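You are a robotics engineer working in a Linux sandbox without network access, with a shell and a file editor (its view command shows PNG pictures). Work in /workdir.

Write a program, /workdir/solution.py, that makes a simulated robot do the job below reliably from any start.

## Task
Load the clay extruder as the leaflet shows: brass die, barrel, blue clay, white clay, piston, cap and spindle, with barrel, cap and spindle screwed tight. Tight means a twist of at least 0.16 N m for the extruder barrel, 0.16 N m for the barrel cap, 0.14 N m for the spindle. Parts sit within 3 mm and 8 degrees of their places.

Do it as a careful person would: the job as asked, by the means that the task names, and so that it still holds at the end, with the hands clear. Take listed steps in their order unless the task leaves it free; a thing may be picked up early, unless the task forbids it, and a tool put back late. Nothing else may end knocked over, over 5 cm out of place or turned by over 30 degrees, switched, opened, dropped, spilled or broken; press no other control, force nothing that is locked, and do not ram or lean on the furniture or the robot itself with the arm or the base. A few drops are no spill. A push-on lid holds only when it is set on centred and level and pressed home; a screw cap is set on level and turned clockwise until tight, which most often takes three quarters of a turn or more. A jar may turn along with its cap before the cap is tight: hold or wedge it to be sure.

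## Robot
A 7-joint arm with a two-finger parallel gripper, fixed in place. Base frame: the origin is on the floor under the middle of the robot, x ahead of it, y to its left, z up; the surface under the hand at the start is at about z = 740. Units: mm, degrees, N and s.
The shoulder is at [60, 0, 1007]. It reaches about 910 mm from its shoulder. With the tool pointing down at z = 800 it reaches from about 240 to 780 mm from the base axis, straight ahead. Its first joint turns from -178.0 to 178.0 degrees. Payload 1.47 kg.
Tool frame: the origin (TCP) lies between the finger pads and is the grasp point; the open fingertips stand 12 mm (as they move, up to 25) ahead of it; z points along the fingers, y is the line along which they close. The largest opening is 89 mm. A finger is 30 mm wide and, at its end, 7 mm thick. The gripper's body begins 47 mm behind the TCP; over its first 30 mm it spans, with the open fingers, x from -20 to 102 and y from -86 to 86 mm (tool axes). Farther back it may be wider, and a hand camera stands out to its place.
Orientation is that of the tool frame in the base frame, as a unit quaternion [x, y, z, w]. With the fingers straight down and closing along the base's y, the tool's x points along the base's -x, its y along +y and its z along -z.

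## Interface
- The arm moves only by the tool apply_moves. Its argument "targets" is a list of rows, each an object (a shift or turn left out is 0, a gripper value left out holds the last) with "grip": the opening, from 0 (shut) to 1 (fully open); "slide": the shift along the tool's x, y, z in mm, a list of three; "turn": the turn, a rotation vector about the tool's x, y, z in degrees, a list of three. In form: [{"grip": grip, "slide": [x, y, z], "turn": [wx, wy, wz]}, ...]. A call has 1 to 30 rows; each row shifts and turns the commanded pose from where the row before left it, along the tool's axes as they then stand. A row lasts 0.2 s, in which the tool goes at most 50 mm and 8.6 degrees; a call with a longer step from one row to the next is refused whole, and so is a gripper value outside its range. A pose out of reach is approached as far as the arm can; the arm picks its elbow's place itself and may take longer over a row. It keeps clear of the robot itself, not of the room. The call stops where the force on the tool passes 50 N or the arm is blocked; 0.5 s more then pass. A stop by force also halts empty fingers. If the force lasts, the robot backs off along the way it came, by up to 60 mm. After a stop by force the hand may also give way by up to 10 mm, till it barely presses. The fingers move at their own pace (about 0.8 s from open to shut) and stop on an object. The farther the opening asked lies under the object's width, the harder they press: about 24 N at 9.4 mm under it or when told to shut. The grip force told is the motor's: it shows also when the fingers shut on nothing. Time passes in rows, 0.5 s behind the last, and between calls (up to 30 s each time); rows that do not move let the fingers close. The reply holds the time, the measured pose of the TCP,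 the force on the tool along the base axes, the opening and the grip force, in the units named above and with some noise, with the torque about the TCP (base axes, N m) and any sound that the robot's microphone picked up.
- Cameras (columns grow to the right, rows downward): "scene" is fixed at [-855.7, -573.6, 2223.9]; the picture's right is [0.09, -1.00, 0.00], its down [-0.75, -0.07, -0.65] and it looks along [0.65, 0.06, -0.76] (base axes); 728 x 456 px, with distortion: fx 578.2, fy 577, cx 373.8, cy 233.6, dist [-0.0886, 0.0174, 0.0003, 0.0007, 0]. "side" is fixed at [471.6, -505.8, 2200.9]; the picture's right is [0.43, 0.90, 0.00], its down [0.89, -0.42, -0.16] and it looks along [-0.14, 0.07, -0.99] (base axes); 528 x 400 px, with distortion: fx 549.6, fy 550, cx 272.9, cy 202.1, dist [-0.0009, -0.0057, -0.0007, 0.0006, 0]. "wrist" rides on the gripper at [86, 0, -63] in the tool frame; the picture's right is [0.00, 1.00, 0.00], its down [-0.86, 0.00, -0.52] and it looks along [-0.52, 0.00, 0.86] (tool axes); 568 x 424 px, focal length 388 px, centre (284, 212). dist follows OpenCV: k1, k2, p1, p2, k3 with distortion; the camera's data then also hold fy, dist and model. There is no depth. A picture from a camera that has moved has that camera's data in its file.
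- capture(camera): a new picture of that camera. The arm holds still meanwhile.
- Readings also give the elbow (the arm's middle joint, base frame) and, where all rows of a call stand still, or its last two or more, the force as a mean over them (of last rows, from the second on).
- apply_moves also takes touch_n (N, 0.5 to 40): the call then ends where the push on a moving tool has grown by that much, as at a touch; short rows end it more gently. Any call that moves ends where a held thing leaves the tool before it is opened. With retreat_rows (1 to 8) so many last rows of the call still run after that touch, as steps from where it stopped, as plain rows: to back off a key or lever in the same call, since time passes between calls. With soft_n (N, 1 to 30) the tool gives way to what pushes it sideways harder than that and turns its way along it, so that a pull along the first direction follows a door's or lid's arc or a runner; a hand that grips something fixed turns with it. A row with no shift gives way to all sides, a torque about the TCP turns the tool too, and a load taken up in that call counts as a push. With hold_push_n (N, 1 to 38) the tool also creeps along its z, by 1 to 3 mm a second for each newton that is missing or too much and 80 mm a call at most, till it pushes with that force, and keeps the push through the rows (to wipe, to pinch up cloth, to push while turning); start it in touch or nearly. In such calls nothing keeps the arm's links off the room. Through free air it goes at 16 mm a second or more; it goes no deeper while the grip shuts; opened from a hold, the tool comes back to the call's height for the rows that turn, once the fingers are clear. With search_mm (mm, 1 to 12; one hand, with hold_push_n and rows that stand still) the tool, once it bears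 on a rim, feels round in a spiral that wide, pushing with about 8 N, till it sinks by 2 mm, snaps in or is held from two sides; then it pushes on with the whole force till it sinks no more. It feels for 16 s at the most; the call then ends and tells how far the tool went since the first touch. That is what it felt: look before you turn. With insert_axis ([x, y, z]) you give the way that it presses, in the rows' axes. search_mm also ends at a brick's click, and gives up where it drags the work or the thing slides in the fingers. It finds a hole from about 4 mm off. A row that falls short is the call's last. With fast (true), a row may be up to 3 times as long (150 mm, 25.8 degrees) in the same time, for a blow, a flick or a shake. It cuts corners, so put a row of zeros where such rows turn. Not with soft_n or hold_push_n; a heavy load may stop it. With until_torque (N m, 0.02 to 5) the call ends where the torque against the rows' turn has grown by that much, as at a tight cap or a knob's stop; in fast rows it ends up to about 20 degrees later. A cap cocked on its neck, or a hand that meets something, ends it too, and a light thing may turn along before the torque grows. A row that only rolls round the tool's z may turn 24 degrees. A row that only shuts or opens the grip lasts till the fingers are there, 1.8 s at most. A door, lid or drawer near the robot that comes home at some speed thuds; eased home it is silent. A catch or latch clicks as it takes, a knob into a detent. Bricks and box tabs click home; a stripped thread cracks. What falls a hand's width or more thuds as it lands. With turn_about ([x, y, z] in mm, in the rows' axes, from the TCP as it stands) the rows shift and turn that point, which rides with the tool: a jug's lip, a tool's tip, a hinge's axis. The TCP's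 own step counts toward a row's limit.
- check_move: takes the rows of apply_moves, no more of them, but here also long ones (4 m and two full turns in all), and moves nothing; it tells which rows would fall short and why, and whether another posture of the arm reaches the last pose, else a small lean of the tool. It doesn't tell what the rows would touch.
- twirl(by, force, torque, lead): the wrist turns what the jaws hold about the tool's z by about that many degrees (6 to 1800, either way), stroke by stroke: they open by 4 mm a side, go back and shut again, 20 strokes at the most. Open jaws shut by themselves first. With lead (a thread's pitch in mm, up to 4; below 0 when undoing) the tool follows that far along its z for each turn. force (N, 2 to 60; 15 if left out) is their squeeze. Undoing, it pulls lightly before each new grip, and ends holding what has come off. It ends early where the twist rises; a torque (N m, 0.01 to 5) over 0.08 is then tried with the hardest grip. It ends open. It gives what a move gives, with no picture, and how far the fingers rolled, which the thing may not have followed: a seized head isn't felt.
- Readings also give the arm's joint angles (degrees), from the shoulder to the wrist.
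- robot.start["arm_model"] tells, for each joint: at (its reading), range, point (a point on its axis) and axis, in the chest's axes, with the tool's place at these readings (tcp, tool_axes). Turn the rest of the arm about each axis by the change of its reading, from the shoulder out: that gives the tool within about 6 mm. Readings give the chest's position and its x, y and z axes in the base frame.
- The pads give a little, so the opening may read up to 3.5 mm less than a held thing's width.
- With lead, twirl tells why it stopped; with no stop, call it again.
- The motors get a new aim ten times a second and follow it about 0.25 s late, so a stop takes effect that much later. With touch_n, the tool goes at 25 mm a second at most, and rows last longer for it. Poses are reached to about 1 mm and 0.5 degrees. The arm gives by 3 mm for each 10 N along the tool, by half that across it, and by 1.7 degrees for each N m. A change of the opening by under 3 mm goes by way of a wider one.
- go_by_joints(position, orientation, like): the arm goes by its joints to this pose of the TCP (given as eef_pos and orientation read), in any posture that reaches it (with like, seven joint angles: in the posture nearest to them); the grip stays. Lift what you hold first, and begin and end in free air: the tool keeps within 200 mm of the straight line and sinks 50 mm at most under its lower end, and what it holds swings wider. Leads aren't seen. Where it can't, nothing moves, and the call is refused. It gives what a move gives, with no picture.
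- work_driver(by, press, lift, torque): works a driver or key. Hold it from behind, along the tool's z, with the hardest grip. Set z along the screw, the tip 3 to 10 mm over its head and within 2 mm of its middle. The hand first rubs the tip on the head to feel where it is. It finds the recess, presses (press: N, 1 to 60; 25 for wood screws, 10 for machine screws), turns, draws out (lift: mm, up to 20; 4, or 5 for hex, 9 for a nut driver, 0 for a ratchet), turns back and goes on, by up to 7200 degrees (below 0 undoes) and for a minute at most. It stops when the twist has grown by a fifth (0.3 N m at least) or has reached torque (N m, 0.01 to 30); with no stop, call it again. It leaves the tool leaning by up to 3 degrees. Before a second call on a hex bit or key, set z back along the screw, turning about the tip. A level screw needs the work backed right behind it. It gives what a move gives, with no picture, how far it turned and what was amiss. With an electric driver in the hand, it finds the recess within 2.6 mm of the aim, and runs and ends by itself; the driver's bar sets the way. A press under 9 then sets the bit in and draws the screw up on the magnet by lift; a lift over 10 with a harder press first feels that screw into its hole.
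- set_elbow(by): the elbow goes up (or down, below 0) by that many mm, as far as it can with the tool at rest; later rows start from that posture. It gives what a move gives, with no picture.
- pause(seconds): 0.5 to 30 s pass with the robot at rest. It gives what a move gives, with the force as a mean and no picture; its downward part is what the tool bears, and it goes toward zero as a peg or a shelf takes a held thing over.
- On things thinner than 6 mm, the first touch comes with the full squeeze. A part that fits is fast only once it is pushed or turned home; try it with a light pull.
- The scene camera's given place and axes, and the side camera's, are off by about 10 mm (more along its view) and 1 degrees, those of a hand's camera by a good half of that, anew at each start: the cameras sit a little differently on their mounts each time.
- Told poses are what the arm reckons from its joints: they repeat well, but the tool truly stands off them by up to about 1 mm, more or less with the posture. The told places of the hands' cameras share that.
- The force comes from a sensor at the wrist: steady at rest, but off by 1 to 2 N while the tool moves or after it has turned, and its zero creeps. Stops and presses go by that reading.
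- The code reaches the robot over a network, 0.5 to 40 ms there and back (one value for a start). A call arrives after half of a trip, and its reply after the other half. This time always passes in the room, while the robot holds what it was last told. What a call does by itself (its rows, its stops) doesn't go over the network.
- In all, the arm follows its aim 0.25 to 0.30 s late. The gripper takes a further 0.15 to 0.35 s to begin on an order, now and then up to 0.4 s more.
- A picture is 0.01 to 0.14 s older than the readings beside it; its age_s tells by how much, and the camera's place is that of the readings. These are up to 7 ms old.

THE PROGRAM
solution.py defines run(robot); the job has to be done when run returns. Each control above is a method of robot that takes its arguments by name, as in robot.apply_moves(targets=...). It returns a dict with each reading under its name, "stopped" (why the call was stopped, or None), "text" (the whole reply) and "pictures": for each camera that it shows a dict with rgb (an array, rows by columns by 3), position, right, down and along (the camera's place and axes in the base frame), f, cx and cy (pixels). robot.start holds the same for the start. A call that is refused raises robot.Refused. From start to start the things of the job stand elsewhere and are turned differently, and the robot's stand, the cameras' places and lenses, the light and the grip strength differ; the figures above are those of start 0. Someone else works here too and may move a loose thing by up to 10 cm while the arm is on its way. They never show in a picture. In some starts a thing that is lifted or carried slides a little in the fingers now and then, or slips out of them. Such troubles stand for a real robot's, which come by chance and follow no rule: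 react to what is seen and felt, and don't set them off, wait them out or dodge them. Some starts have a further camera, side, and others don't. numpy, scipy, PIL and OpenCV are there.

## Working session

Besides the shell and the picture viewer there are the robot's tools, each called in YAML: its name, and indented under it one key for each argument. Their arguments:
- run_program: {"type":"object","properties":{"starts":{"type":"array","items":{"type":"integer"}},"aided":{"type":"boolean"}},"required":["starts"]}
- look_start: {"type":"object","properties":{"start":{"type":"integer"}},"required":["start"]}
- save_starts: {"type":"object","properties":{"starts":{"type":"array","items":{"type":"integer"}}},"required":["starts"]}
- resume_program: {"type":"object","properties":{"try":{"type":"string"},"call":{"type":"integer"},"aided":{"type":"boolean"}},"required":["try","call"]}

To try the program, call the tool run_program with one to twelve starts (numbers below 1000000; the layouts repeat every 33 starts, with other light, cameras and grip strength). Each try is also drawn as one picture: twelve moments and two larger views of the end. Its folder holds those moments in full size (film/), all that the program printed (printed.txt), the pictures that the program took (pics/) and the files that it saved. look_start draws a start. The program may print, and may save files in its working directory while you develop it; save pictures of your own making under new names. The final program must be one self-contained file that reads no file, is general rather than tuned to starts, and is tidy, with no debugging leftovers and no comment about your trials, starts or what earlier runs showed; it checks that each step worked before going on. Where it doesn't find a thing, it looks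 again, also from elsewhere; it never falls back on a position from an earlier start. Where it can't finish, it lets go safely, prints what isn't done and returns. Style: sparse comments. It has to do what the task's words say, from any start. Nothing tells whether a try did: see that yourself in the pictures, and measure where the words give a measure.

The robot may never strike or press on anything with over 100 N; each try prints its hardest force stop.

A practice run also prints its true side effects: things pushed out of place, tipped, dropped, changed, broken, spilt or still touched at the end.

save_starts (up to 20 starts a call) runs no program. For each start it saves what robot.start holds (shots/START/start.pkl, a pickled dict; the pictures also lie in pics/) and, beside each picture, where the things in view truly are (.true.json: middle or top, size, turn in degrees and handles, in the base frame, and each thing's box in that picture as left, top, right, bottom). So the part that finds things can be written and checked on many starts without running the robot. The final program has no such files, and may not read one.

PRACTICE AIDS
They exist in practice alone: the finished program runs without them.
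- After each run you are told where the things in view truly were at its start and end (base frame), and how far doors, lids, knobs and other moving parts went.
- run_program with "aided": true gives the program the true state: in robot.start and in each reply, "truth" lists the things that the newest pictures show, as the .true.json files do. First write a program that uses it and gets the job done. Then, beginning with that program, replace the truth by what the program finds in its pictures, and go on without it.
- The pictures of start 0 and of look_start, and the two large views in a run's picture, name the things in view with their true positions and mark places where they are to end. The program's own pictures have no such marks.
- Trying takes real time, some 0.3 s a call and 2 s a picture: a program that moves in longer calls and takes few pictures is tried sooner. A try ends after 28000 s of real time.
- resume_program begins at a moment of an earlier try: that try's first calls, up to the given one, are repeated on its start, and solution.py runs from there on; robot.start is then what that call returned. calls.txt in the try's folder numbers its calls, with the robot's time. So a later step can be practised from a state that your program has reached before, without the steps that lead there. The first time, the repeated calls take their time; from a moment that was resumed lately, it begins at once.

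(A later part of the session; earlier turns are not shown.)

```bash
cd /workdir; ls; ls src dev; wc -l src/*
```

```text
__pycache__
dev
pics
runs
shots
show.py
solution.py
src
src_v1
src_v2
src_v3
src_v4
src_v5
start0
dev:
base.py
cal0.py
confirm.pkl
dbg.py
drops.py
e1.py
e10.py
e11.py
e2.py
e3.py
e4.py
e5.py
e6.py
e7.py
e8.py
e9.py
ed.py
fit.pkl
fix0.npy
h.py
hook_unscrew.py
lg.sh
mk.sh
mos.py
pk.py
sheet.py
slip.py
sp.pkl
sp.py
spin.pkl
st.py
stats.py
story.sh
t1.py
t10.py
t11.py
t12.py
t13.py
t14.py
t15.py
t16.py
t17.py
t18.py
t19.py
t2.py
t20.py
t21.py
t22.py
t23.py
t24.py
t25.py
t26.py
t27.py
t28.py
t29.py
t3.py
t30.py
t31.py
t32.py
t33.py
t34.py
t35.py
t4.py
t5.py
t6.py
t7.py
t8.py
t9.py
vis0.py

src:
a_geom.py
b_view.py
c_find.py
d_arm.py
e_room.py
f_job.py
   76 src/a_geom.py
  224 src/b_view.py
  208 src/c_find.py
  127 src/d_arm.py
  153 src/e_room.py
  749 src/f_job.py
 1537 total
```

```bash
cd /workdir; cat src/f_job.py
```

```text
class Hold:
    """How a part sits in the fingers: its axis passes a point of the tool frame at a height on the part.

    Tilting the tool by `tilt` sets the part upright. A lobe of the spindle's knob is `roll` off the closing line.
    """

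    def __init__(self, part, tilt, height, point, width=None, roll=0.0):
        self.part, self.tilt, self.height, self.width, self.roll = part, wrap(tilt), height, width or part.width, roll
        self.point = np.array(point, float)
        self.axis = np.array([np.sin(np.radians(tilt)), 0, -np.cos(np.radians(tilt))])
        self.across = np.cross(self.axis, SIDE)
        self.foot = self.point - height * self.axis
        self.tips = np.cos(np.radians(roll)) * SIDE + np.sin(np.radians(roll)) * self.across

    def moved(self, shift, turn=0, roll=0):
        return Hold(self.part, self.tilt + turn, self.height, self.point + shift, self.width, self.roll + roll)

    def protrusion(self):
        """How far the foot stands out beyond the fingers."""
        return min((np.array([x, 0, fingertip(self.width)]) - self.foot) @ self.axis for x in (-15, 15))

    def fit_to_insert(self):
        part = self.part
        if part.name == 'spindle':
            return self.width == part.width and -85 < self.tilt < 0
        return not part.lies() and abs(self.tilt) < 45 and self.protrusion() > part.hold - (9 if part.pitch else 2.5)

    def fit_to_stand(self):
        clearance = ((hand_points(self.width + 16) - self.foot) @ self.axis).min()
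        return self.part.name != 'spindle' and abs(self.tilt) < 70 and clearance > -1

    def part_points(self):
        plane = np.array([self.across, SIDE])
        return np.vstack([self.foot + h * self.axis + circle(0, r + lobe, 8)[:, :2] @ plane
                          for h, r, lobe in self.part.shape.rings])

    def points(self):
        return np.vstack([self.part_points(), hand_points(self.width)])


def standing_grasps(part):
    """Holds on a part that stands on either end, each with its cost and the attitudes that give it."""
    upright = part.axis[2] > 0
    for tilt in (0, 8, -8, 16, -16, 24, -24, 32, -32, 40, 50, 60) if upright else (60, -30):
        x = -np.clip(tilt / 3, -10, 10)
        rise = 5 * np.cos(np.radians(tilt)) + (15 - abs(x)) * abs(np.sin(np.radians(tilt)))
        height = part.hold + rise if upright else min(part.waist, part.shape.length - 3 - rise)
        height, width = (48, ROD) if part.name == 'spindle' else (height, part.width)
        hold = Hold(part, tilt if upright else tilt + 180, height, (x, 0, fingertip(width) - 5), width)
        yield hold, abs(tilt) / 10, [attitude(azimuth(part.foot) + turn, tilt) for turn in range(-170, 171, 10)]


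def lying_grasps(part):
    """The same for a lying part. The spindle may be taken by its knob or by its rod."""
    def grasp(side, tilt, lean, height, width, x, back):
        yaw = bearing(part.axis) + 90 - 90 * side
        R = Rot.from_rotvec(side * lean * part.axis, degrees=True).as_matrix() @ attitude(yaw, tilt)
        axis = R.T @ part.axis
        hold = Hold(part, np.degrees(np.arctan2(axis[0], -axis[2])), height, (x, 0, fingertip(width) - back), width)
        return hold.moved(0, 0, np.degrees(np.arcsin(R @ hold.across @ heading(yaw - 90)))), R

    ways = []
    for side in (-1, 1):
        if part.name == 'spindle':
            ways += [(abs(tilt - 45) / 30 + abs(lean) / 10,
                      side, tilt, lean, part.waist, part.width, 0, 8 if lean else 12)
                     for tilt in (45, 30, 15, 0, -15, -30, 60) for lean in (0, 12, -12, 22, -22)]
            ways += [(cost + abs(lean) / 20 + abs(tilt) / 40,
                      side, tilt, lean, height, ROD, 0, 8 if abs(lean) > 30 else 10)
                     for cost, height in ((3, 48), (5, 30)) for tilt in (0, 15, -15, 30, -30, 50)
                     for lean in (0, 15, -15, 30, -30, 42, -42, 52, -52)]
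        else:
            ways += [(abs(lean) / 10, side, tilt, lean, max(part.waist, 18), part.width, -tilt / 8, 6)
                     for tilt in (60, 40, 20, 0, -30) for lean in (0, 10, -10, 20, -20)]
    for cost, *way in ways:
        hold, R = grasp(*way)
        yield hold, cost + (0 if hold.fit_to_stand() else 8), [R]


def fit_spindle(view, p, R, hold, turns, rolls):
    """The hold on the spindle that the view shows, within those turns and rolls of the given one, and its score.

    The red ring gives a line of sight; its distance and the spindle's angles are fitted to the edges.
    """
    line = hold.foot + np.arange(-25, 52, 0.2)[:, None, None] * hold.axis + np.arange(-2.5, 3)[:, None] * SIDE
    uv = view.pixel(p + line @ R.T)
    red = np.median(tones(view.sample(uv))[..., 1], 1) * view.shows(uv).all(1)
    sight = line[25 + np.convolve(red, np.repeat([-0.5, 0, 1, 0, -0.5], [15, 3, 15, 3, 15]), 'valid').argmax()].mean(0)
    ray, shape = unit(sight - R.T @ (view.place - p)), hold.part.shape.smooth()

    def pose(turn, roll, far=0, off=0, aside=0, skew=0):
        turned = hold.moved(0, turn, roll)
        axis = unit(turned.axis + np.radians(skew) * SIDE)
        ring = sight + 5 * square_to(ray, axis) + far * ray + off * np.cross(ray, SIDE) + aside * SIDE
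        return ring - RING * axis, axis, turned

    def score(x, blur, distances=np.zeros(1)):
        foot, axis, turned = pose(*x)
        edges = shape.score([view], p + R @ foot, R @ axis, np.outer(distances, R @ ray), blur, R @ turned.tips)
        return edges - 0.0005 * abs(x[0]) - 0.002 * abs(x[1])

    distances, starts, fits = np.arange(-30, 30, 0.7), [], []
    scores = np.array([[score((turn, roll), 2.0, distances) for roll in rolls] for turn in turns])
    for i, j, k in zip(*np.unravel_index(np.argsort(-scores.ravel())[:900], scores.shape)):
        x = np.array([turns[i], rolls[j], distances[k], 0, 0, 0])
        if len(starts) < 4 and all(np.abs(x - other)[[0, 2]].max() > 2.5 for other in starts):
            starts.append(x)
    for x in starts:
        for blur in (2.0, 1.0):
            simplex = np.vstack([x, x + np.diag([0.5, 1.5, 0.5, 0.3, 0.4, 0.4]) * blur])
            fit = minimize(lambda y: 0.002 * y[5] ** 2 - score(y, blur)[0], x, method='Nelder-Mead',
                           options={'initial_simplex': simplex, 'xatol': 0.07, 'fatol': 1e-3})
            x = fit.x
        fits.append(fit)
    best = min(fits, key=lambda fit: fit.fun)
    foot, axis, turned = pose(*best.x)
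    return turned.moved(foot - SIDE * (foot + hold.height * axis)[1] - turned.foot), -best.fun


class Job:
    def __init__(self, robot):
        self.robot, self.arm = robot, Arm(robot)
        self.mount = np.zeros(6)
        self.parts = make_parts()
        self.die, self.barrel, *_, self.cap, self.spindle = self.parts
        self.loaded, self.failed = [], []
        self.hold = self.grasped = self.room = self.boss = None
        self.bias = np.zeros(3)

    # Moving

    def must(self, stopped):
        if stopped:
            raise Trouble(stopped)

    def soar(self, p, R):
        """A move high over everything on the table."""
        stopped = self.arm.carry(sweep(self.arm.p, self.arm.angles(), p, unwound(p, R), swing=True))
        self.must(stopped != SHORT and stopped)

    def route(self, p, R, opening=None):
        points = self.hold.points() if self.hold else hand_points(max(self.arm.gap, opening or 0))
        return self.room.route(self.arm, p, R, points, [self.hold.part] if self.hold else [])

    def go_home(self):
        """Takes the hand up and in, and sets the elbow right if it has wandered."""
        arm = self.arm
        for _ in range(4):
            way = self.route(level(SHOULDER + 470 * heading(azimuth(arm.p)), TABLE + 370), attitude(azimuth(arm.p)))
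            stopped = arm.carry(way) if way else SHORT
            self.must(stopped != SHORT and stopped)
            if arm.p[2] > TABLE + 330:
                break
            arm.loosen()
        else:
            raise Trouble('there is no way up')
        if stopped or arm.twisted() > 25:
            arm.untwist()

    def travel(self, p, R, opening=None):
        """Goes to a pose if there is a clear way and the arm gets there."""
        if self.arm.twisted() > (100 if self.hold else 70):
            self.go_home()
        for _ in range(2):
            way = self.route(p, R, opening)
            if not way:
                return False
            stopped = self.arm.carry(way, opening)
            if stopped != SHORT:
                self.failed += [R] if stopped and not self.hold else []
                self.must(stopped)
                return True
            self.go_home()
        return False

    def go_to_first(self, options, failure, opening=None):
        """Goes to the first pose of the first option (cost, poses, ...) that can be reached, and returns the option."""
        for option in islice(options, 8):
            if self.travel(*option[1][0], opening):
                return option
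        raise Trouble(failure)

    def over(self, height):
        return level(self.boss, TABLE + height)

    # Looking

    def look(self):
        return View(self.arm.picture(), self.mount, np.inf if self.hold else self.arm.gap)

    def look_down(self, direction, radius, height, tilt=31):
        R = attitude(direction, tilt)
        p = level(SHOULDER + radius * heading(direction), TABLE + height) - R @ CAMERA
        if self.room:
            self.travel(p, R, OPEN)
        else:
            self.soar(p, R)
        return self.look()

    def look_at(self, point, distance, tilts, yaw=None):
        """A picture with the point in its middle, from the best pose that is clear."""
        yaw = azimuth(point) if yaw is None else yaw
        options = []
        for i, tilt in enumerate(tilts):
            for turn in range(-165, 166, 15):
                R = attitude(yaw + turn, tilt)
                eye = point - distance * R @ GAZE
                options.append((i + abs(turn) / 40 + 5 * self.room.hides(point, eye), [(eye - R @ CAMERA, R)]))
        self.go_to_first(self.room.best(options, hand_points(OPEN)), 'there is no place to look from', OPEN)
        return self.look()

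    def survey(self):
        direction, radius = azimuth(self.boss), np.linalg.norm((self.boss - SHOULDER)[:2])
        step = np.degrees(185 / radius)
        return ([self.look_down(direction + k * step, np.clip(radius - 20, 470, 600), 470) for k in (2, 1, 0, -1, -2)]
                + [self.look_down(direction + k * step, np.clip(radius + 70, 560, 660), 490, 47)
                   for k in (-2.1, -1.3, -0.4, 0.4, 1.3, 2.1)])

    def find_boss(self):
        self.must(self.arm.shift(level(self.arm.p, max(self.arm.p[2], TABLE + 360)), opening=OPEN))
        start = azimuth(self.arm.p)
        for radius in (540, 620, 460):
            for turn in (0, -30, 30, 60, -60, -90, 90):
                view = self.look_down(np.clip(start + turn, -160, 160), radius, 490)
                self.boss, score = spot_boss(view)
                if score > 0.6:
                    return view
        raise Trouble('the stand is not to be seen')

    def prepare(self):
        """Finds the stand, calibrates the camera on its boss, and maps the table."""
        views = [self.find_boss()]
        direction = azimuth(self.boss)
        for turn, tilt, aside in ((-140, 10, 40), (-70, 31, -50), (70, 31, 50), (140, 10, -40)):
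            R = attitude(direction + turn, tilt)
            p, gaze = self.boss + aside * R[:, 1] - R @ CAMERA, R @ GAZE
            self.soar(p + gaze * (TABLE + 325 - p[2]) / gaze[2], R)
            views.append(self.look())
        self.boss, sights = calibrate(views, self.mount, self.boss)
        if sights < 3:
            raise Trouble('the camera could not be calibrated')
        stand = find_stand(views, self.boss)
        views += self.survey()
        table, depth = find_table(views[5:], stand)
        self.room = Room(stand, table, depth, self.parts)
        self.room.easel = find_easel(views[5:], table, depth)
        self.find_all(views)
        dbg_room(self)  #D
        views = views[:5] + [self.look_at(self.boss, 170, tilts, direction + turn) for turn, tilts in
                             ((130, [-12, 0]), (70, [31]), (0, [-12, 0]), (-70, [31]), (-130, [-12, 0]))]
        self.boss, _ = calibrate(views, self.mount, self.boss)
        log('calibrated', self.mount, self.boss)  #D

    def find(self, part, views, rests, least, around=None, reach=260, barren=()):
        """Sets where the part is, if the views show it on the table in one of the ways to rest."""
        room = self.room
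        grid = (Grid(room.table.world([room.depth / 2 - 20, 0, 0]), (room.depth / 2 + 20, 620), 3.5, room.table.yaw)
                if around is None else Grid(around, max(reach, 120), 2.5))
        low = np.dstack([grid.xy, np.full(grid.xy.shape[:2], TABLE + 25)])
        on_table = room.table.local(low)[..., 0] > 0
        bare = on_table & (room.gaps(low, [part])[1:].min(0) > 10)
        free = on_table & (room.gaps(low, [part] + [room.rack] * (part is self.die))[1:].min(0) > 5)
        for place in (self.boss, *barren):
            free &= np.linalg.norm(grid.xy - place[:2], axis=-1) > 25
        if around is not None:
            free &= np.linalg.norm(grid.xy - around[:2], axis=-1) < reach
        found = sorted((f for rest in rests for f in spot(part, views, grid, bare, free, *rest)), key=lambda f: -f[0])
        log('find', part.name, [(round(float(s), 2), int(np.degrees(np.arccos(a[2]))), (f + a * part.shape.length / 2).round(1)) for s, f, a in found[:4]])  #D
        if not found or found[0][0] < least:
            return False
        part.clarity, part.foot, part.axis = found[0]
        if part.lies() and len(part.shape.tubes) == 1 and part.axis @ (part.foot - SHOULDER) > 0:
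            part.foot, part.axis = part.point(part.shape.length), -part.axis
        waist = part.point(part.waist)
        near = nearest_views(views, waist)
        if part is self.spindle and box_gap(level(waist, TABLE + 4), room.stand, (31, -59, 0), (84, 59, 8)) < 0:
            yaws = span(bearing(part.axis), 8, 4)
            part.foot, part.axis, _ = fit_lying(part, near, waist + 8 * UP, yaws, part.slope())
        if part is self.die and part.axis[2] > 0.9 and part.foot[2] > TABLE + 10:
            if room.rack is None or np.linalg.norm((room.rack.world(HOLES) - part.foot)[:, :2], axis=1).min() > 5:
                room.rack = find_rack(near, part.foot)
            room.other_dies = [hole for hole in room.rack.world(HOLES) if np.linalg.norm((hole - part.foot)[:2]) > 25]
        dbg_part(part)  #D
        return True

    def confirm(self, part):
        """Measures the part's place from close by; False if it is not there."""
        view = self.look()
        if part.lies():
            yaws = span(bearing(part.axis), 6, 3)
            foot, axis, edges = fit_lying(part, [view], part.point(part.waist), yaws, part.slope())
        else:
            axis, (foot, edges) = part.axis, part.shape.locate([view], part.foot, part.axis, 8)
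< truncated lines 296-456 >
... def put_down(self):
        """Sets the held part on a free spot: upright if the hold allows that, else lying with its foot outward."""
        arm, room, hold, part = self.arm, self.room, self.hold, self.hold.part
        upright = hold.fit_to_stand()
        tilt = hold.tilt if upright else hold.tilt - 90 * np.sign(hold.tilt)
        spots = room.table.world([(x, y, 20) for x in np.arange(80, room.depth - 150, 40)
                                  for y in np.arange(-400, 401, 40)])
        hands = spots + 110 * (UP - square_to(spots - SHOULDER, UP))
        options = []
        spaces = np.minimum(room.gaps(np.array([spots, hands]), [part])[1:].min((0, 1)), room.table.local(spots)[:, 0])
        for place, space in zip(spots, spaces):
            radius = np.linalg.norm((place - SHOULDER)[:2])
            for turn in range(-150, 151, 30) if space > 50 and 380 < radius < 680 else ():
                R = attitude(azimuth(place) + turn, tilt)
                p = level(place - R @ hold.point, TABLE + 8 - (hold.points() @ R[2]).min())
                astray = turn if upright else wrap(bearing(-R @ hold.axis) - azimuth(place))
                again = not upright and np.linalg.norm((place - part.point(part.waist))[:2]) < 70
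                cost = (abs(astray) / 60 + abs(radius - 550) / 150 + np.linalg.norm(p - arm.p) / 500
                        - min(space, 130) / 30 + 2 * again)
                options.append((cost, [(p + 65 * UP, R), (p, R), (p - 60 * R[:, 2], R)]))
        _, poses = self.go_to_first(room.best(options, hold.points(), [part]), 'there is no place to put it down')
        self.check_grip()
        if not arm.shift(poses[1][0] + 5 * UP, step=5, touch_n=4):
            arm.shift(poses[1][0] - 14 * UP, step=2.5, touch_n=3)
        part.foot, part.axis = self.held_foot(), arm.R @ hold.axis
        log('put down', part.name, part.foot, part.axis)  #D
        self.release()
        waist = part.point(part.waist)
        if not self.inspect(part):
            self.search(part, waist)

    # Putting in

    def fit_hold(self, hold, shifts, blur):
        """For each shift in the tool frame, how well a new picture shows the part there."""
        p, R = self.arm.p, self.arm.R
        return hold.part.shape.score([self.look()], p + R @ hold.foot, R @ hold.axis, shifts @ R.T, blur, R @ hold.tips)

    def see_offset(self):
        """Measures where the fingers have closed on a part that still rests on its support."""
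        arm, hold = self.arm, self.hold
        if hold.part is self.spindle:
            between_lobes = arm.gap < hold.width - 3.5
            hold = hold.moved(0, 0, 30 - hold.roll) if between_lobes else hold
            seen, score = fit_spindle(self.look(), arm.p, arm.R, hold, np.arange(-18, 19), np.arange(-24, 25, 8))
            self.hold = seen if score > 0.15 else hold
            # The table gives the knob's height better than the picture gives its distance.
            ray = unit(hold.point - CAMERA)
            miss = (hold.point - self.hold.point) @ hold.across / (ray @ hold.across)
            self.bias = miss * ray * (abs(miss) < 10 and abs(self.hold.tilt - hold.tilt) < 4 and not between_lobes)
            self.hold = self.hold.moved(self.bias)
            log('see_offset spindle', '%.2f' % score, self.hold.point - hold.point, 'turn %.1f roll %.1f/%.1f' % (self.hold.tilt - hold.tilt, self.hold.roll, hold.roll), self.bias)  #D
        else:
            steps = np.array([(a, b) for a in np.arange(-15, 15.1, 0.2) for b in np.arange(-1.2, 1.3, 0.3)])
            shifts = steps @ [unit(np.cross(SIDE, arm.R[2])), SIDE]
            scores = self.fit_hold(hold, shifts, 0.7) - np.minimum(0.006 * steps[:, 0] ** 2, 0.1)
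            log('see_offset', hold.part.name, shifts[scores.argmax()], '%.2f' % scores.max())  #D
            self.hold = hold.moved(shifts[scores.argmax()] * [1, 0, 1])
        self.grasped = self.hold
        dbg_hold(self)  #D

    def see_slide(self):
        """Measures how the part has slid in the fingers since it was grasped."""
        arm, hold = self.arm, self.grasped
        if hold.part is self.spindle:
            seen, score = fit_spindle(self.look(), arm.p, arm.R, hold, np.arange(-36, 37), [0])
            log('see_swing', '%.2f' % score, seen.point + self.bias - hold.point, 'turn %.1f' % (seen.tilt - hold.tilt))  #D
            if score < 0.15:
                raise Trouble('it is not to be seen in the fingers')
            self.hold = seen.moved(self.bias)
        else:
            steps = np.array([(a, b) for a in np.arange(-3, 36, 0.25) for b in (-0.6, 0, 0.6, 1.2)])
            scores = self.fit_hold(hold, steps @ [-hold.axis, SIDE], 2.0) + 0.03 * (steps[:, 0] < 2.5)
            slide = steps[scores.argmax(), 0]
            log('see_slide', hold.part.name, steps[scores.argmax()], '%.2f' % scores.max(), 'null %.2f' % scores[steps[:, 0] < 2.5].max())  #D
            self.hold = hold.moved(-slide * hold.axis) if slide >= 2.5 else hold
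        dbg_hold(self)  #D
        if not self.hold.fit_to_insert():
            raise Trouble('it has slid in the fingers')

    def held_foot(self):
        return self.arm.p + self.arm.R @ self.hold.foot

    def depth(self):
        return TABLE + self.hold.part.mouth - self.held_foot()[2]

    def upright(self):
        return attitude(angles(self.arm.R)[0], self.hold.tilt)

    def hover(self):
        """Brings the held part over the extruder and sees how it hangs now."""
        for _ in range(3):
            tilt = self.hold.tilt
            self.go_to_first(self.insertions(self.hold), 'there is no room to put it in')
            self.check_grip()
            self.see_slide()
            if abs(self.hold.tilt - tilt) < 6:
                return
        raise Trouble('it keeps swinging in the fingers')

    def feel_foot(self, top):
        """Measures how far the foot hangs down by setting it on the extruder's top, beside the opening."""
        arm, R = self.arm, self.upright()
        beside = self.over(top) + 8.5 * R[:, 1] - R @ self.hold.foot
        if not arm.shift(beside + 9 * UP, R, step=8, touch_n=4):
            arm.shift(beside - 6 * UP, R, step=1.5, touch_n=2)
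        self.check_grip()
        if self.hold.part is self.spindle:
            self.see_slide()
        correction = (TABLE + top - self.held_foot()[2]) * self.hold.axis
        log('felt', self.hold.part.name, '%.1f' % (correction @ self.hold.axis), bool(arm.reply['stopped']))  #D
        if arm.reply['stopped']:
            self.hold, self.bias = self.hold.moved(correction), self.bias + correction
        dbg_hold(self)  #D
        self.must(arm.shift(arm.p + 5 * UP, R))

    def lower(self, start):
        """Lowers the held part into the opening, feeling round for it if need be; True if it is in."""
        arm, part, R = self.arm, self.hold.part, self.upright()
        rim = self.over(part.mouth) - R @ self.hold.foot
        above = rim + (start - part.mouth) * UP
        if not arm.shift(above, R, step=8, touch_n=6):
            arm.settle(above, R)
        dbg_hold(self)  #D
        wanted = part.entry if part.pitch else min(part.entry, self.hold.protrusion())
        arm.shift(rim - (wanted + 6) * UP, R, step=2, touch_n=4)
        log('touch', part.name, 'depth %.1f of %.1f' % (self.depth(), wanted))  #D
        dbg_hold(self)  #D
        enough, before = wanted - (2 if part.pitch else 4), -np.inf
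        while self.holds() and before + 1.5 < self.depth() < enough:
            before = self.depth()
            down = (-arm.R[2]).tolist()
            arm.read(self.robot.apply_moves(targets=[{}] * 5, hold_push_n=7, search_mm=4, insert_axis=down))
            log('searched', part.name, 'depth %.1f' % self.depth())  #D
            dbg_hold(self)  #D
        self.check_grip()
        return self.depth() >= enough

    def peck(self):
        """Taps the spindle's tip down till it drops into the cap. Dragging it would swing it in the fingers."""
        arm, hold, mouth, R = self.arm, self.hold, self.over(self.spindle.mouth), self.upright()
        spots = lattice(7, 0.3) @ [np.cross(R[:, 1], UP), R[:, 1]]
        odds = np.exp(-(spots ** 2).sum(1) / 14 - (spots @ R[:, 1]) ** 2 / 6)
        for _ in range(36):
            p = mouth + spots[odds.argmax()] - R @ hold.foot
            touched = arm.shift(p + 3.5 * UP, R, step=3, touch_n=2) or arm.shift(p - 6.5 * UP, R, step=1.5, touch_n=2)
            if touched and 0.8 < self.depth() < 3:
                touched = arm.shift(level(arm.p, p[2] - 7), R, step=1, touch_n=3)
            self.check_grip()
            depth, miss = self.depth(), level(self.held_foot() - mouth, 0)
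            self.see_slide()
            slid = np.linalg.norm(self.hold.foot - hold.foot) > 2
            log('peck', spots[odds.argmax()], miss, 'depth %.1f' % depth, 'slid' * int(slid))  #D
            if slid:
                return False
            self.hold = hold
            if touched and 2.6 < depth < 6:
                return True
            odds *= 1 - (0.98 if depth < 0.8 else 0.4) * np.exp(-np.linalg.norm(spots - miss, axis=1) ** 4 / 1.5)
            self.must(arm.shift(arm.p + (depth + 3.5) * UP, step=4))
        return False

    def insert(self, part):
        top = part.mouth + (self.die.shape.length - self.die.entry if part is self.barrel else 0)
        for _ in range(3):
            self.hover()
            if part.pitch:
                self.feel_foot(top)
            if self.peck() if part is self.spindle else self.lower(top + (5 if part.pitch else 9)):
                part.foot, part.axis = self.over(part.mouth - min(self.depth(), part.entry)), UP
                return
            self.must(self.arm.shift(self.arm.p + 30 * UP, step=8))
        raise Trouble('it does not go in')

    def take_from_above(self, part, height, play):
        """Sets the open fingers round a part on the extruder's axis, with their tips at that height on it."""
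        hold = Hold(part, 0, height, (0, 0, fingertip(part.width)))
        options = []
        for turn in range(-90, 91, 15):
            R = attitude(azimuth(self.boss) + turn)
            p = part.foot - R @ hold.foot
            options.append((abs(turn) / 200, [(p + 60 * UP, R), (p + 20 * UP, R)]))
        opening = part.width + play
        options = self.room.best(options, hand_points(opening), [part])
        _, poses = self.go_to_first(options, 'it is out of reach', opening)
        R = poses[0][1]
        self.reach_in(part.foot - R @ hold.foot, R)
        self.arm.settle(part.foot - R @ hold.foot, R)
        return hold

    def screw(self, part):
        arm, hold = self.arm, self.hold
        if hold and (abs(hold.tilt) > 3 or abs(hold.foot[0]) > 2.5 or hold.protrusion() > part.hold + 4):
            self.release()
        if self.hold is None:
            self.take_from_above(part, part.hold - (8 if part is self.spindle else 0), 18)
        self.hold, start = None, arm.p[2]
        for _ in range(5):
            stopped = arm.read(self.robot.twirl(by=1800, torque=part.torque, lead=part.pitch))
            log('twirl', arm.reply['fingers rolled'], arm.reply['strokes'], 'down %.1f' % (start - arm.p[2]), stopped)  #D
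            if stopped:
                break
        part.foot = part.foot + (arm.p[2] - start) * UP
        self.must(arm.shift(arm.p + 60 * UP, step=15))
        if 'twist' not in (stopped or ''):
            raise Trouble('it does not get tight')

    def unscrew(self, part):
        arm, hold = self.arm, self.take_from_above(part, part.hold, 18)
        for _ in range(3):
            arm.read(self.robot.twirl(by=-1200, lead=-part.pitch))
            log('untwirl', arm.reply['fingers rolled'], arm.reply['stopped'])  #D
            if arm.gap < part.width + 3:
                arm.grip(0)
                self.hold = hold
                return
        self.must(arm.shift(arm.p + 60 * UP, step=15))

    def check_seat(self, part):
        for turn in (0, 80, -80):
            seen = self.see_mounted(part, turn)
            if seen and part.foot[2] < TABLE + part.seat + 3:
                return
        if seen and part in (self.barrel, self.cap):
            self.unscrew(part)
        raise Trouble('it sits too high' if seen else 'it is not to be seen on the extruder')

    def entered(self, part):
        """Whether the part stands in its opening or at the start of its thread."""
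        return (np.linalg.norm((part.foot - self.boss)[:2]) < 3 and part.axis[2] > 0.9
                and part.foot[2] < TABLE + part.mouth + (4 if part is self.spindle else -2.5))

    def bring(self, part):
        """Takes the part in a hold in which it can be put in, laying it down in between if need be."""
        for _ in range(6):
            self.pick(part)
            if self.hold.fit_to_insert() and next(self.insertions(self.hold), None):
                return
            self.put_down()
        raise Trouble('it cannot be held so that it goes in')

    def load(self, part):
        near, self.failed = None, []
        for _ in range(7):
            try:
                if self.holds():
                    self.lift_clear()
                    self.put_down()
                if part.foot is None:
                    self.search(part, near)
                if not self.entered(part):
                    self.bring(part)
                    self.insert(part)
                if part.pitch:
                    self.screw(part)
                elif self.hold:
                    self.release()
                self.check_seat(part)
                part.foot = self.over(part.seat)
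                self.loaded.append(part)
                dbg_part(part)  #D
                return
            except (Trouble, self.robot.Refused) as trouble:
                failure = trouble
                log('TROUBLE', part.name, trouble)  #D
                if self.hold and not self.holds():
                    near, part.foot = self.held_foot(), None
                    self.release()
                elif not self.hold and part.foot is not None:
                    near, part.foot = part.foot, None
        raise Trouble(failure)

    def withdraw(self):
        """Sets down whatever is held and takes the hand clear."""
        for step in (self.lift_clear, self.put_down, self.go_home):
            try:
                if self.holds() or step == self.go_home:
                    step()
            except (Trouble, self.robot.Refused) as trouble:
                print(f'While withdrawing: {trouble}')


def run(robot):
    job = Job(robot)
    try:
        job.prepare()
        for part in job.parts:
            job.load(part)
    except Exception as trouble:
        log('FAILED', __import__('traceback').format_exc())  #D
        left = [part.name for part in job.parts if part not in job.loaded]
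        print(f'Not done: {", ".join(left)}. Stopped at the {left[0]}: {trouble}')
    if job.room:
        job.withdraw()
```

```bash
cd /workdir; sed -n 292,460p src/f_job.py
```

```text
            yaws = span(bearing(part.axis), 6, 3)
            foot, axis, edges = fit_lying(part, [view], part.point(part.waist), yaws, part.slope())
        else:
            axis, (foot, edges) = part.axis, part.shape.locate([view], part.foot, part.axis, 8)
        log('confirm', part.name, '%.2f' % edges, foot - part.foot)  #D
        there = edges > min(0.2, 0.8 * part.clarity)
        if there:
            part.foot, part.axis = foot, axis
        dbg_part(part)  #D
        return there

    def find_all(self, views, but=None):
        loose = [self.parts[i] for i in (0, 2, 4, 3, 5, 1, 6) if self.parts[i] not in self.loaded + [but]]
        for part in loose:
            part.foot = None
        for part in loose:
            self.find(part, views, part.rests[:1], 0.16)

    def see_mounted(self, part, turn=0):
        """Looks for the part upright on the extruder, and sets its place if it is there."""
        sunk, sleeve = part.entry > part.shape.length, part in (self.barrel, self.cap)
        top = self.over(max(part.mouth, part.seat + part.face[0]))
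        view = self.look_at(top, 175, [31] if sunk else [0, 15], azimuth(top) + turn)
        if sunk:
            face = Shape([(part.face[0] - 0.1, part.face[0], part.face[1])])
            fits = [face.locate([view], self.over(part.seat), UP, 2)]
        else:
            start, directions = self.over((part.seat + part.mouth) / 2), np.array([0.15 * view.axes[:, 0], UP])
            fits = [part.shape.locate([view], start, UP, 16, directions)]
            if sleeve:
                fits.append(part.shape.locate([view], self.over(part.mouth), UP, 15))
        foot, edges = max(fits, key=lambda fit: fit[1])
        rings = circle(foot + part.face[0] * UP, 0.65 * part.face[1]), circle(self.over(0), 130)
        colour, table = (np.median(tones(view.sample(view.pixel(ring))), 0) for ring in rings)
        log('mounted', part.name, foot - self.over(part.seat), 'edges %.2f like %.2f' % (edges, part.likeness(colour - table, True)))  #D
        if edges * part.likeness(colour - table, True) < (0.15 if sleeve else 0.06):
            return False
        part.foot, part.axis = foot, UP
        return True

    def look_round(self, point, distance, tilts):
        views = []
        for turn in (-115, 0, 115):
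            with suppress(Trouble):
                views.append(self.look_at(point, distance, tilts, azimuth(point) + turn))
        return views

    def inspect(self, part):
        """Finds the part anew from close by. The surer it was to be there, the poorer a fit will do."""
        point, part.foot = part.point(part.waist), None
        least = 0.13 if part.clarity > 0.23 else 0.18
        return self.find(part, self.look_round(point, 210, [0, 15, 31, 45]), part.rests, least, point, 40)

    def search(self, part, near):
        """Looks for a part round a place, then all over the table, and at each likely spot from close by."""
        part.foot = None
        if near is not None and np.linalg.norm((near - self.boss)[:2]) < 75 and self.see_mounted(part):
            return
        for around in ([] if near is None else [level(near, TABLE + 20)]) + [None]:
            if around is None:
                views = self.survey()
                self.find_all(views, part)
            else:
                views = self.look_round(around, 380, [18, 31, 45])
            barren = []
            while len(barren) < 3 and self.find(part, views, part.rests, 0.12, around, barren=barren):
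                barren.append(part.point(part.waist))
                if self.inspect(part):
                    return
        raise Trouble('it is not to be seen')

    # Picking up and putting down

    def insertions(self, hold):
        """The poses from which a held part can be put in, best first."""
        options = []
        for turn in range(-170, 171, 10):
            R = attitude(azimuth(self.boss) + turn, hold.tilt)
            rim = self.over(hold.part.mouth) - R @ hold.foot
            low = rim + (-hold.part.entry if hold.part.pitch else 12) * UP
            high = rim + (55 if hold.part is self.barrel else 40) * UP
            options.append((abs(turn) / 200, [(high, R), (low, R), (low - 60 * R[:, 2], R)]))
        return self.room.best(options, hand_points(hold.width + 16), [hold.part])

    def grasps(self, part):
        """The grasps that are clear, best first, as (cost, poses, hold, opening)."""
        groups, after = {}, {}
        for hold, cost, attitudes in (lying_grasps if part.lies() else standing_grasps)(part):
            if any(z < -43 and x > -35 for x, _, z in hold.part_points()):
                continue
            key = round(hold.tilt), hold.fit_to_insert()
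            if key not in after:
                insertion = next(self.insertions(hold), None) if key[1] else None
                after[key] = insertion[0] if insertion else 5
            for R in attitudes:
                p = part.foot - R @ hold.foot
                poses = [(p - back * R[:, 2], R) for back in (70, 45, 25, 10, 0)] + [(p + 30 * UP, R)]
                for play, extra in ((16, 0), (8, 1.2)):
                    total = cost + after[key] + extra + abs(wrap(angles(R)[0] - azimuth(p))) / 300
                    total += sum(5 for failed in self.failed if np.trace(failed.T @ R) > 2.75)
                    groups.setdefault(hold.width + play, []).append((total, poses, hold, hold.width + play))
        return merge(*[self.room.best(options, hand_points(opening), [part]) for opening, options in groups.items()],
                     key=lambda option: option[0])

    def reach_in(self, p, R):
        """Brings the open fingers along their length to a grasp."""
        arm = self.arm
        near = p - min(45, (p - arm.p) @ R[:, 2]) * R[:, 2]
        arm.follow([(near, R)] * 2 + [(p + t * (near - p), R) for t in (0.5, 0.25, 0.1, 0)], touch_n=6)
        if np.linalg.norm(arm.p - p) > 3:
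            self.failed.append(R)
            arm.shift(arm.p - 50 * R[:, 2])
            raise Trouble('the fingers met something')

    def pick(self, part):
        arm = self.arm
        for _ in range(4):
            expected, axis = part.foot, part.axis
            grasps = self.grasps(part)
            best = next(grasps, None)
            if best is None:
                raise Trouble('there is no room to grasp it')
            _, poses, hold, opening = self.go_to_first(chain([best], grasps), 'there is no way to it', best[3])
            log('plan', part.name, '%.1f' % _, angles(poses[0][1]).round(), 'theta %.0f' % hold.tilt, opening)  #D
            if abs(arm.gap - opening) > 3:
                arm.grip(opening)
            if self.confirm(part):
                break
            self.search(part, expected)
        else:
            raise Trouble('it does not stay where it was seen')
        R = poses[0][1]
        if part.lies():
            R = attitude(*(angles(R) + [np.clip(wrap(bearing(part.axis) - bearing(axis)), -7, 7), 0, 0]))
        self.reach_in(part.foot - R @ hold.foot, R)
        arm.grip(0)
        self.hold = hold.moved((arm.R.T @ (part.point(hold.height) - arm.p) - hold.point) * [1, 0, 1])
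        self.check_grip()
        dbg_hold(self)  #D
        if self.hold.fit_to_insert():
            self.see_offset()
        self.must(arm.shift(arm.p + 30 * UP, step=10))
        self.check_grip()

    def holds(self):
        return self.hold is not None and -7 < self.arm.gap - self.hold.width < 3

    def check_grip(self):
        if not self.holds():
            raise Trouble('it is not in the fingers')

    def release(self):
        arm = self.arm
        arm.grip(arm.gap + 16)
        self.hold = None
        self.must(arm.shift(arm.p - 60 * arm.R[:, 2], step=15))

    def lift_clear(self):
        """Lifts the held part a little, and lets go of it if it is caught."""
        if 'force' in (self.arm.shift(self.arm.p + 25 * UP, step=4, touch_n=10) or ''):
            self.hold.part.foot = self.held_foot()
            self.release()
            raise Trouble('it does not come free')

    def put_down(self):
        """Sets the held part on a free spot: upright if the hold allows that, else lying with its foot outward."""
        arm, room, hold, part = self.arm, self.room, self.hold, self.hold.part
        upright = hold.fit_to_stand()
        tilt = hold.tilt if upright else hold.tilt - 90 * np.sign(hold.tilt)
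```

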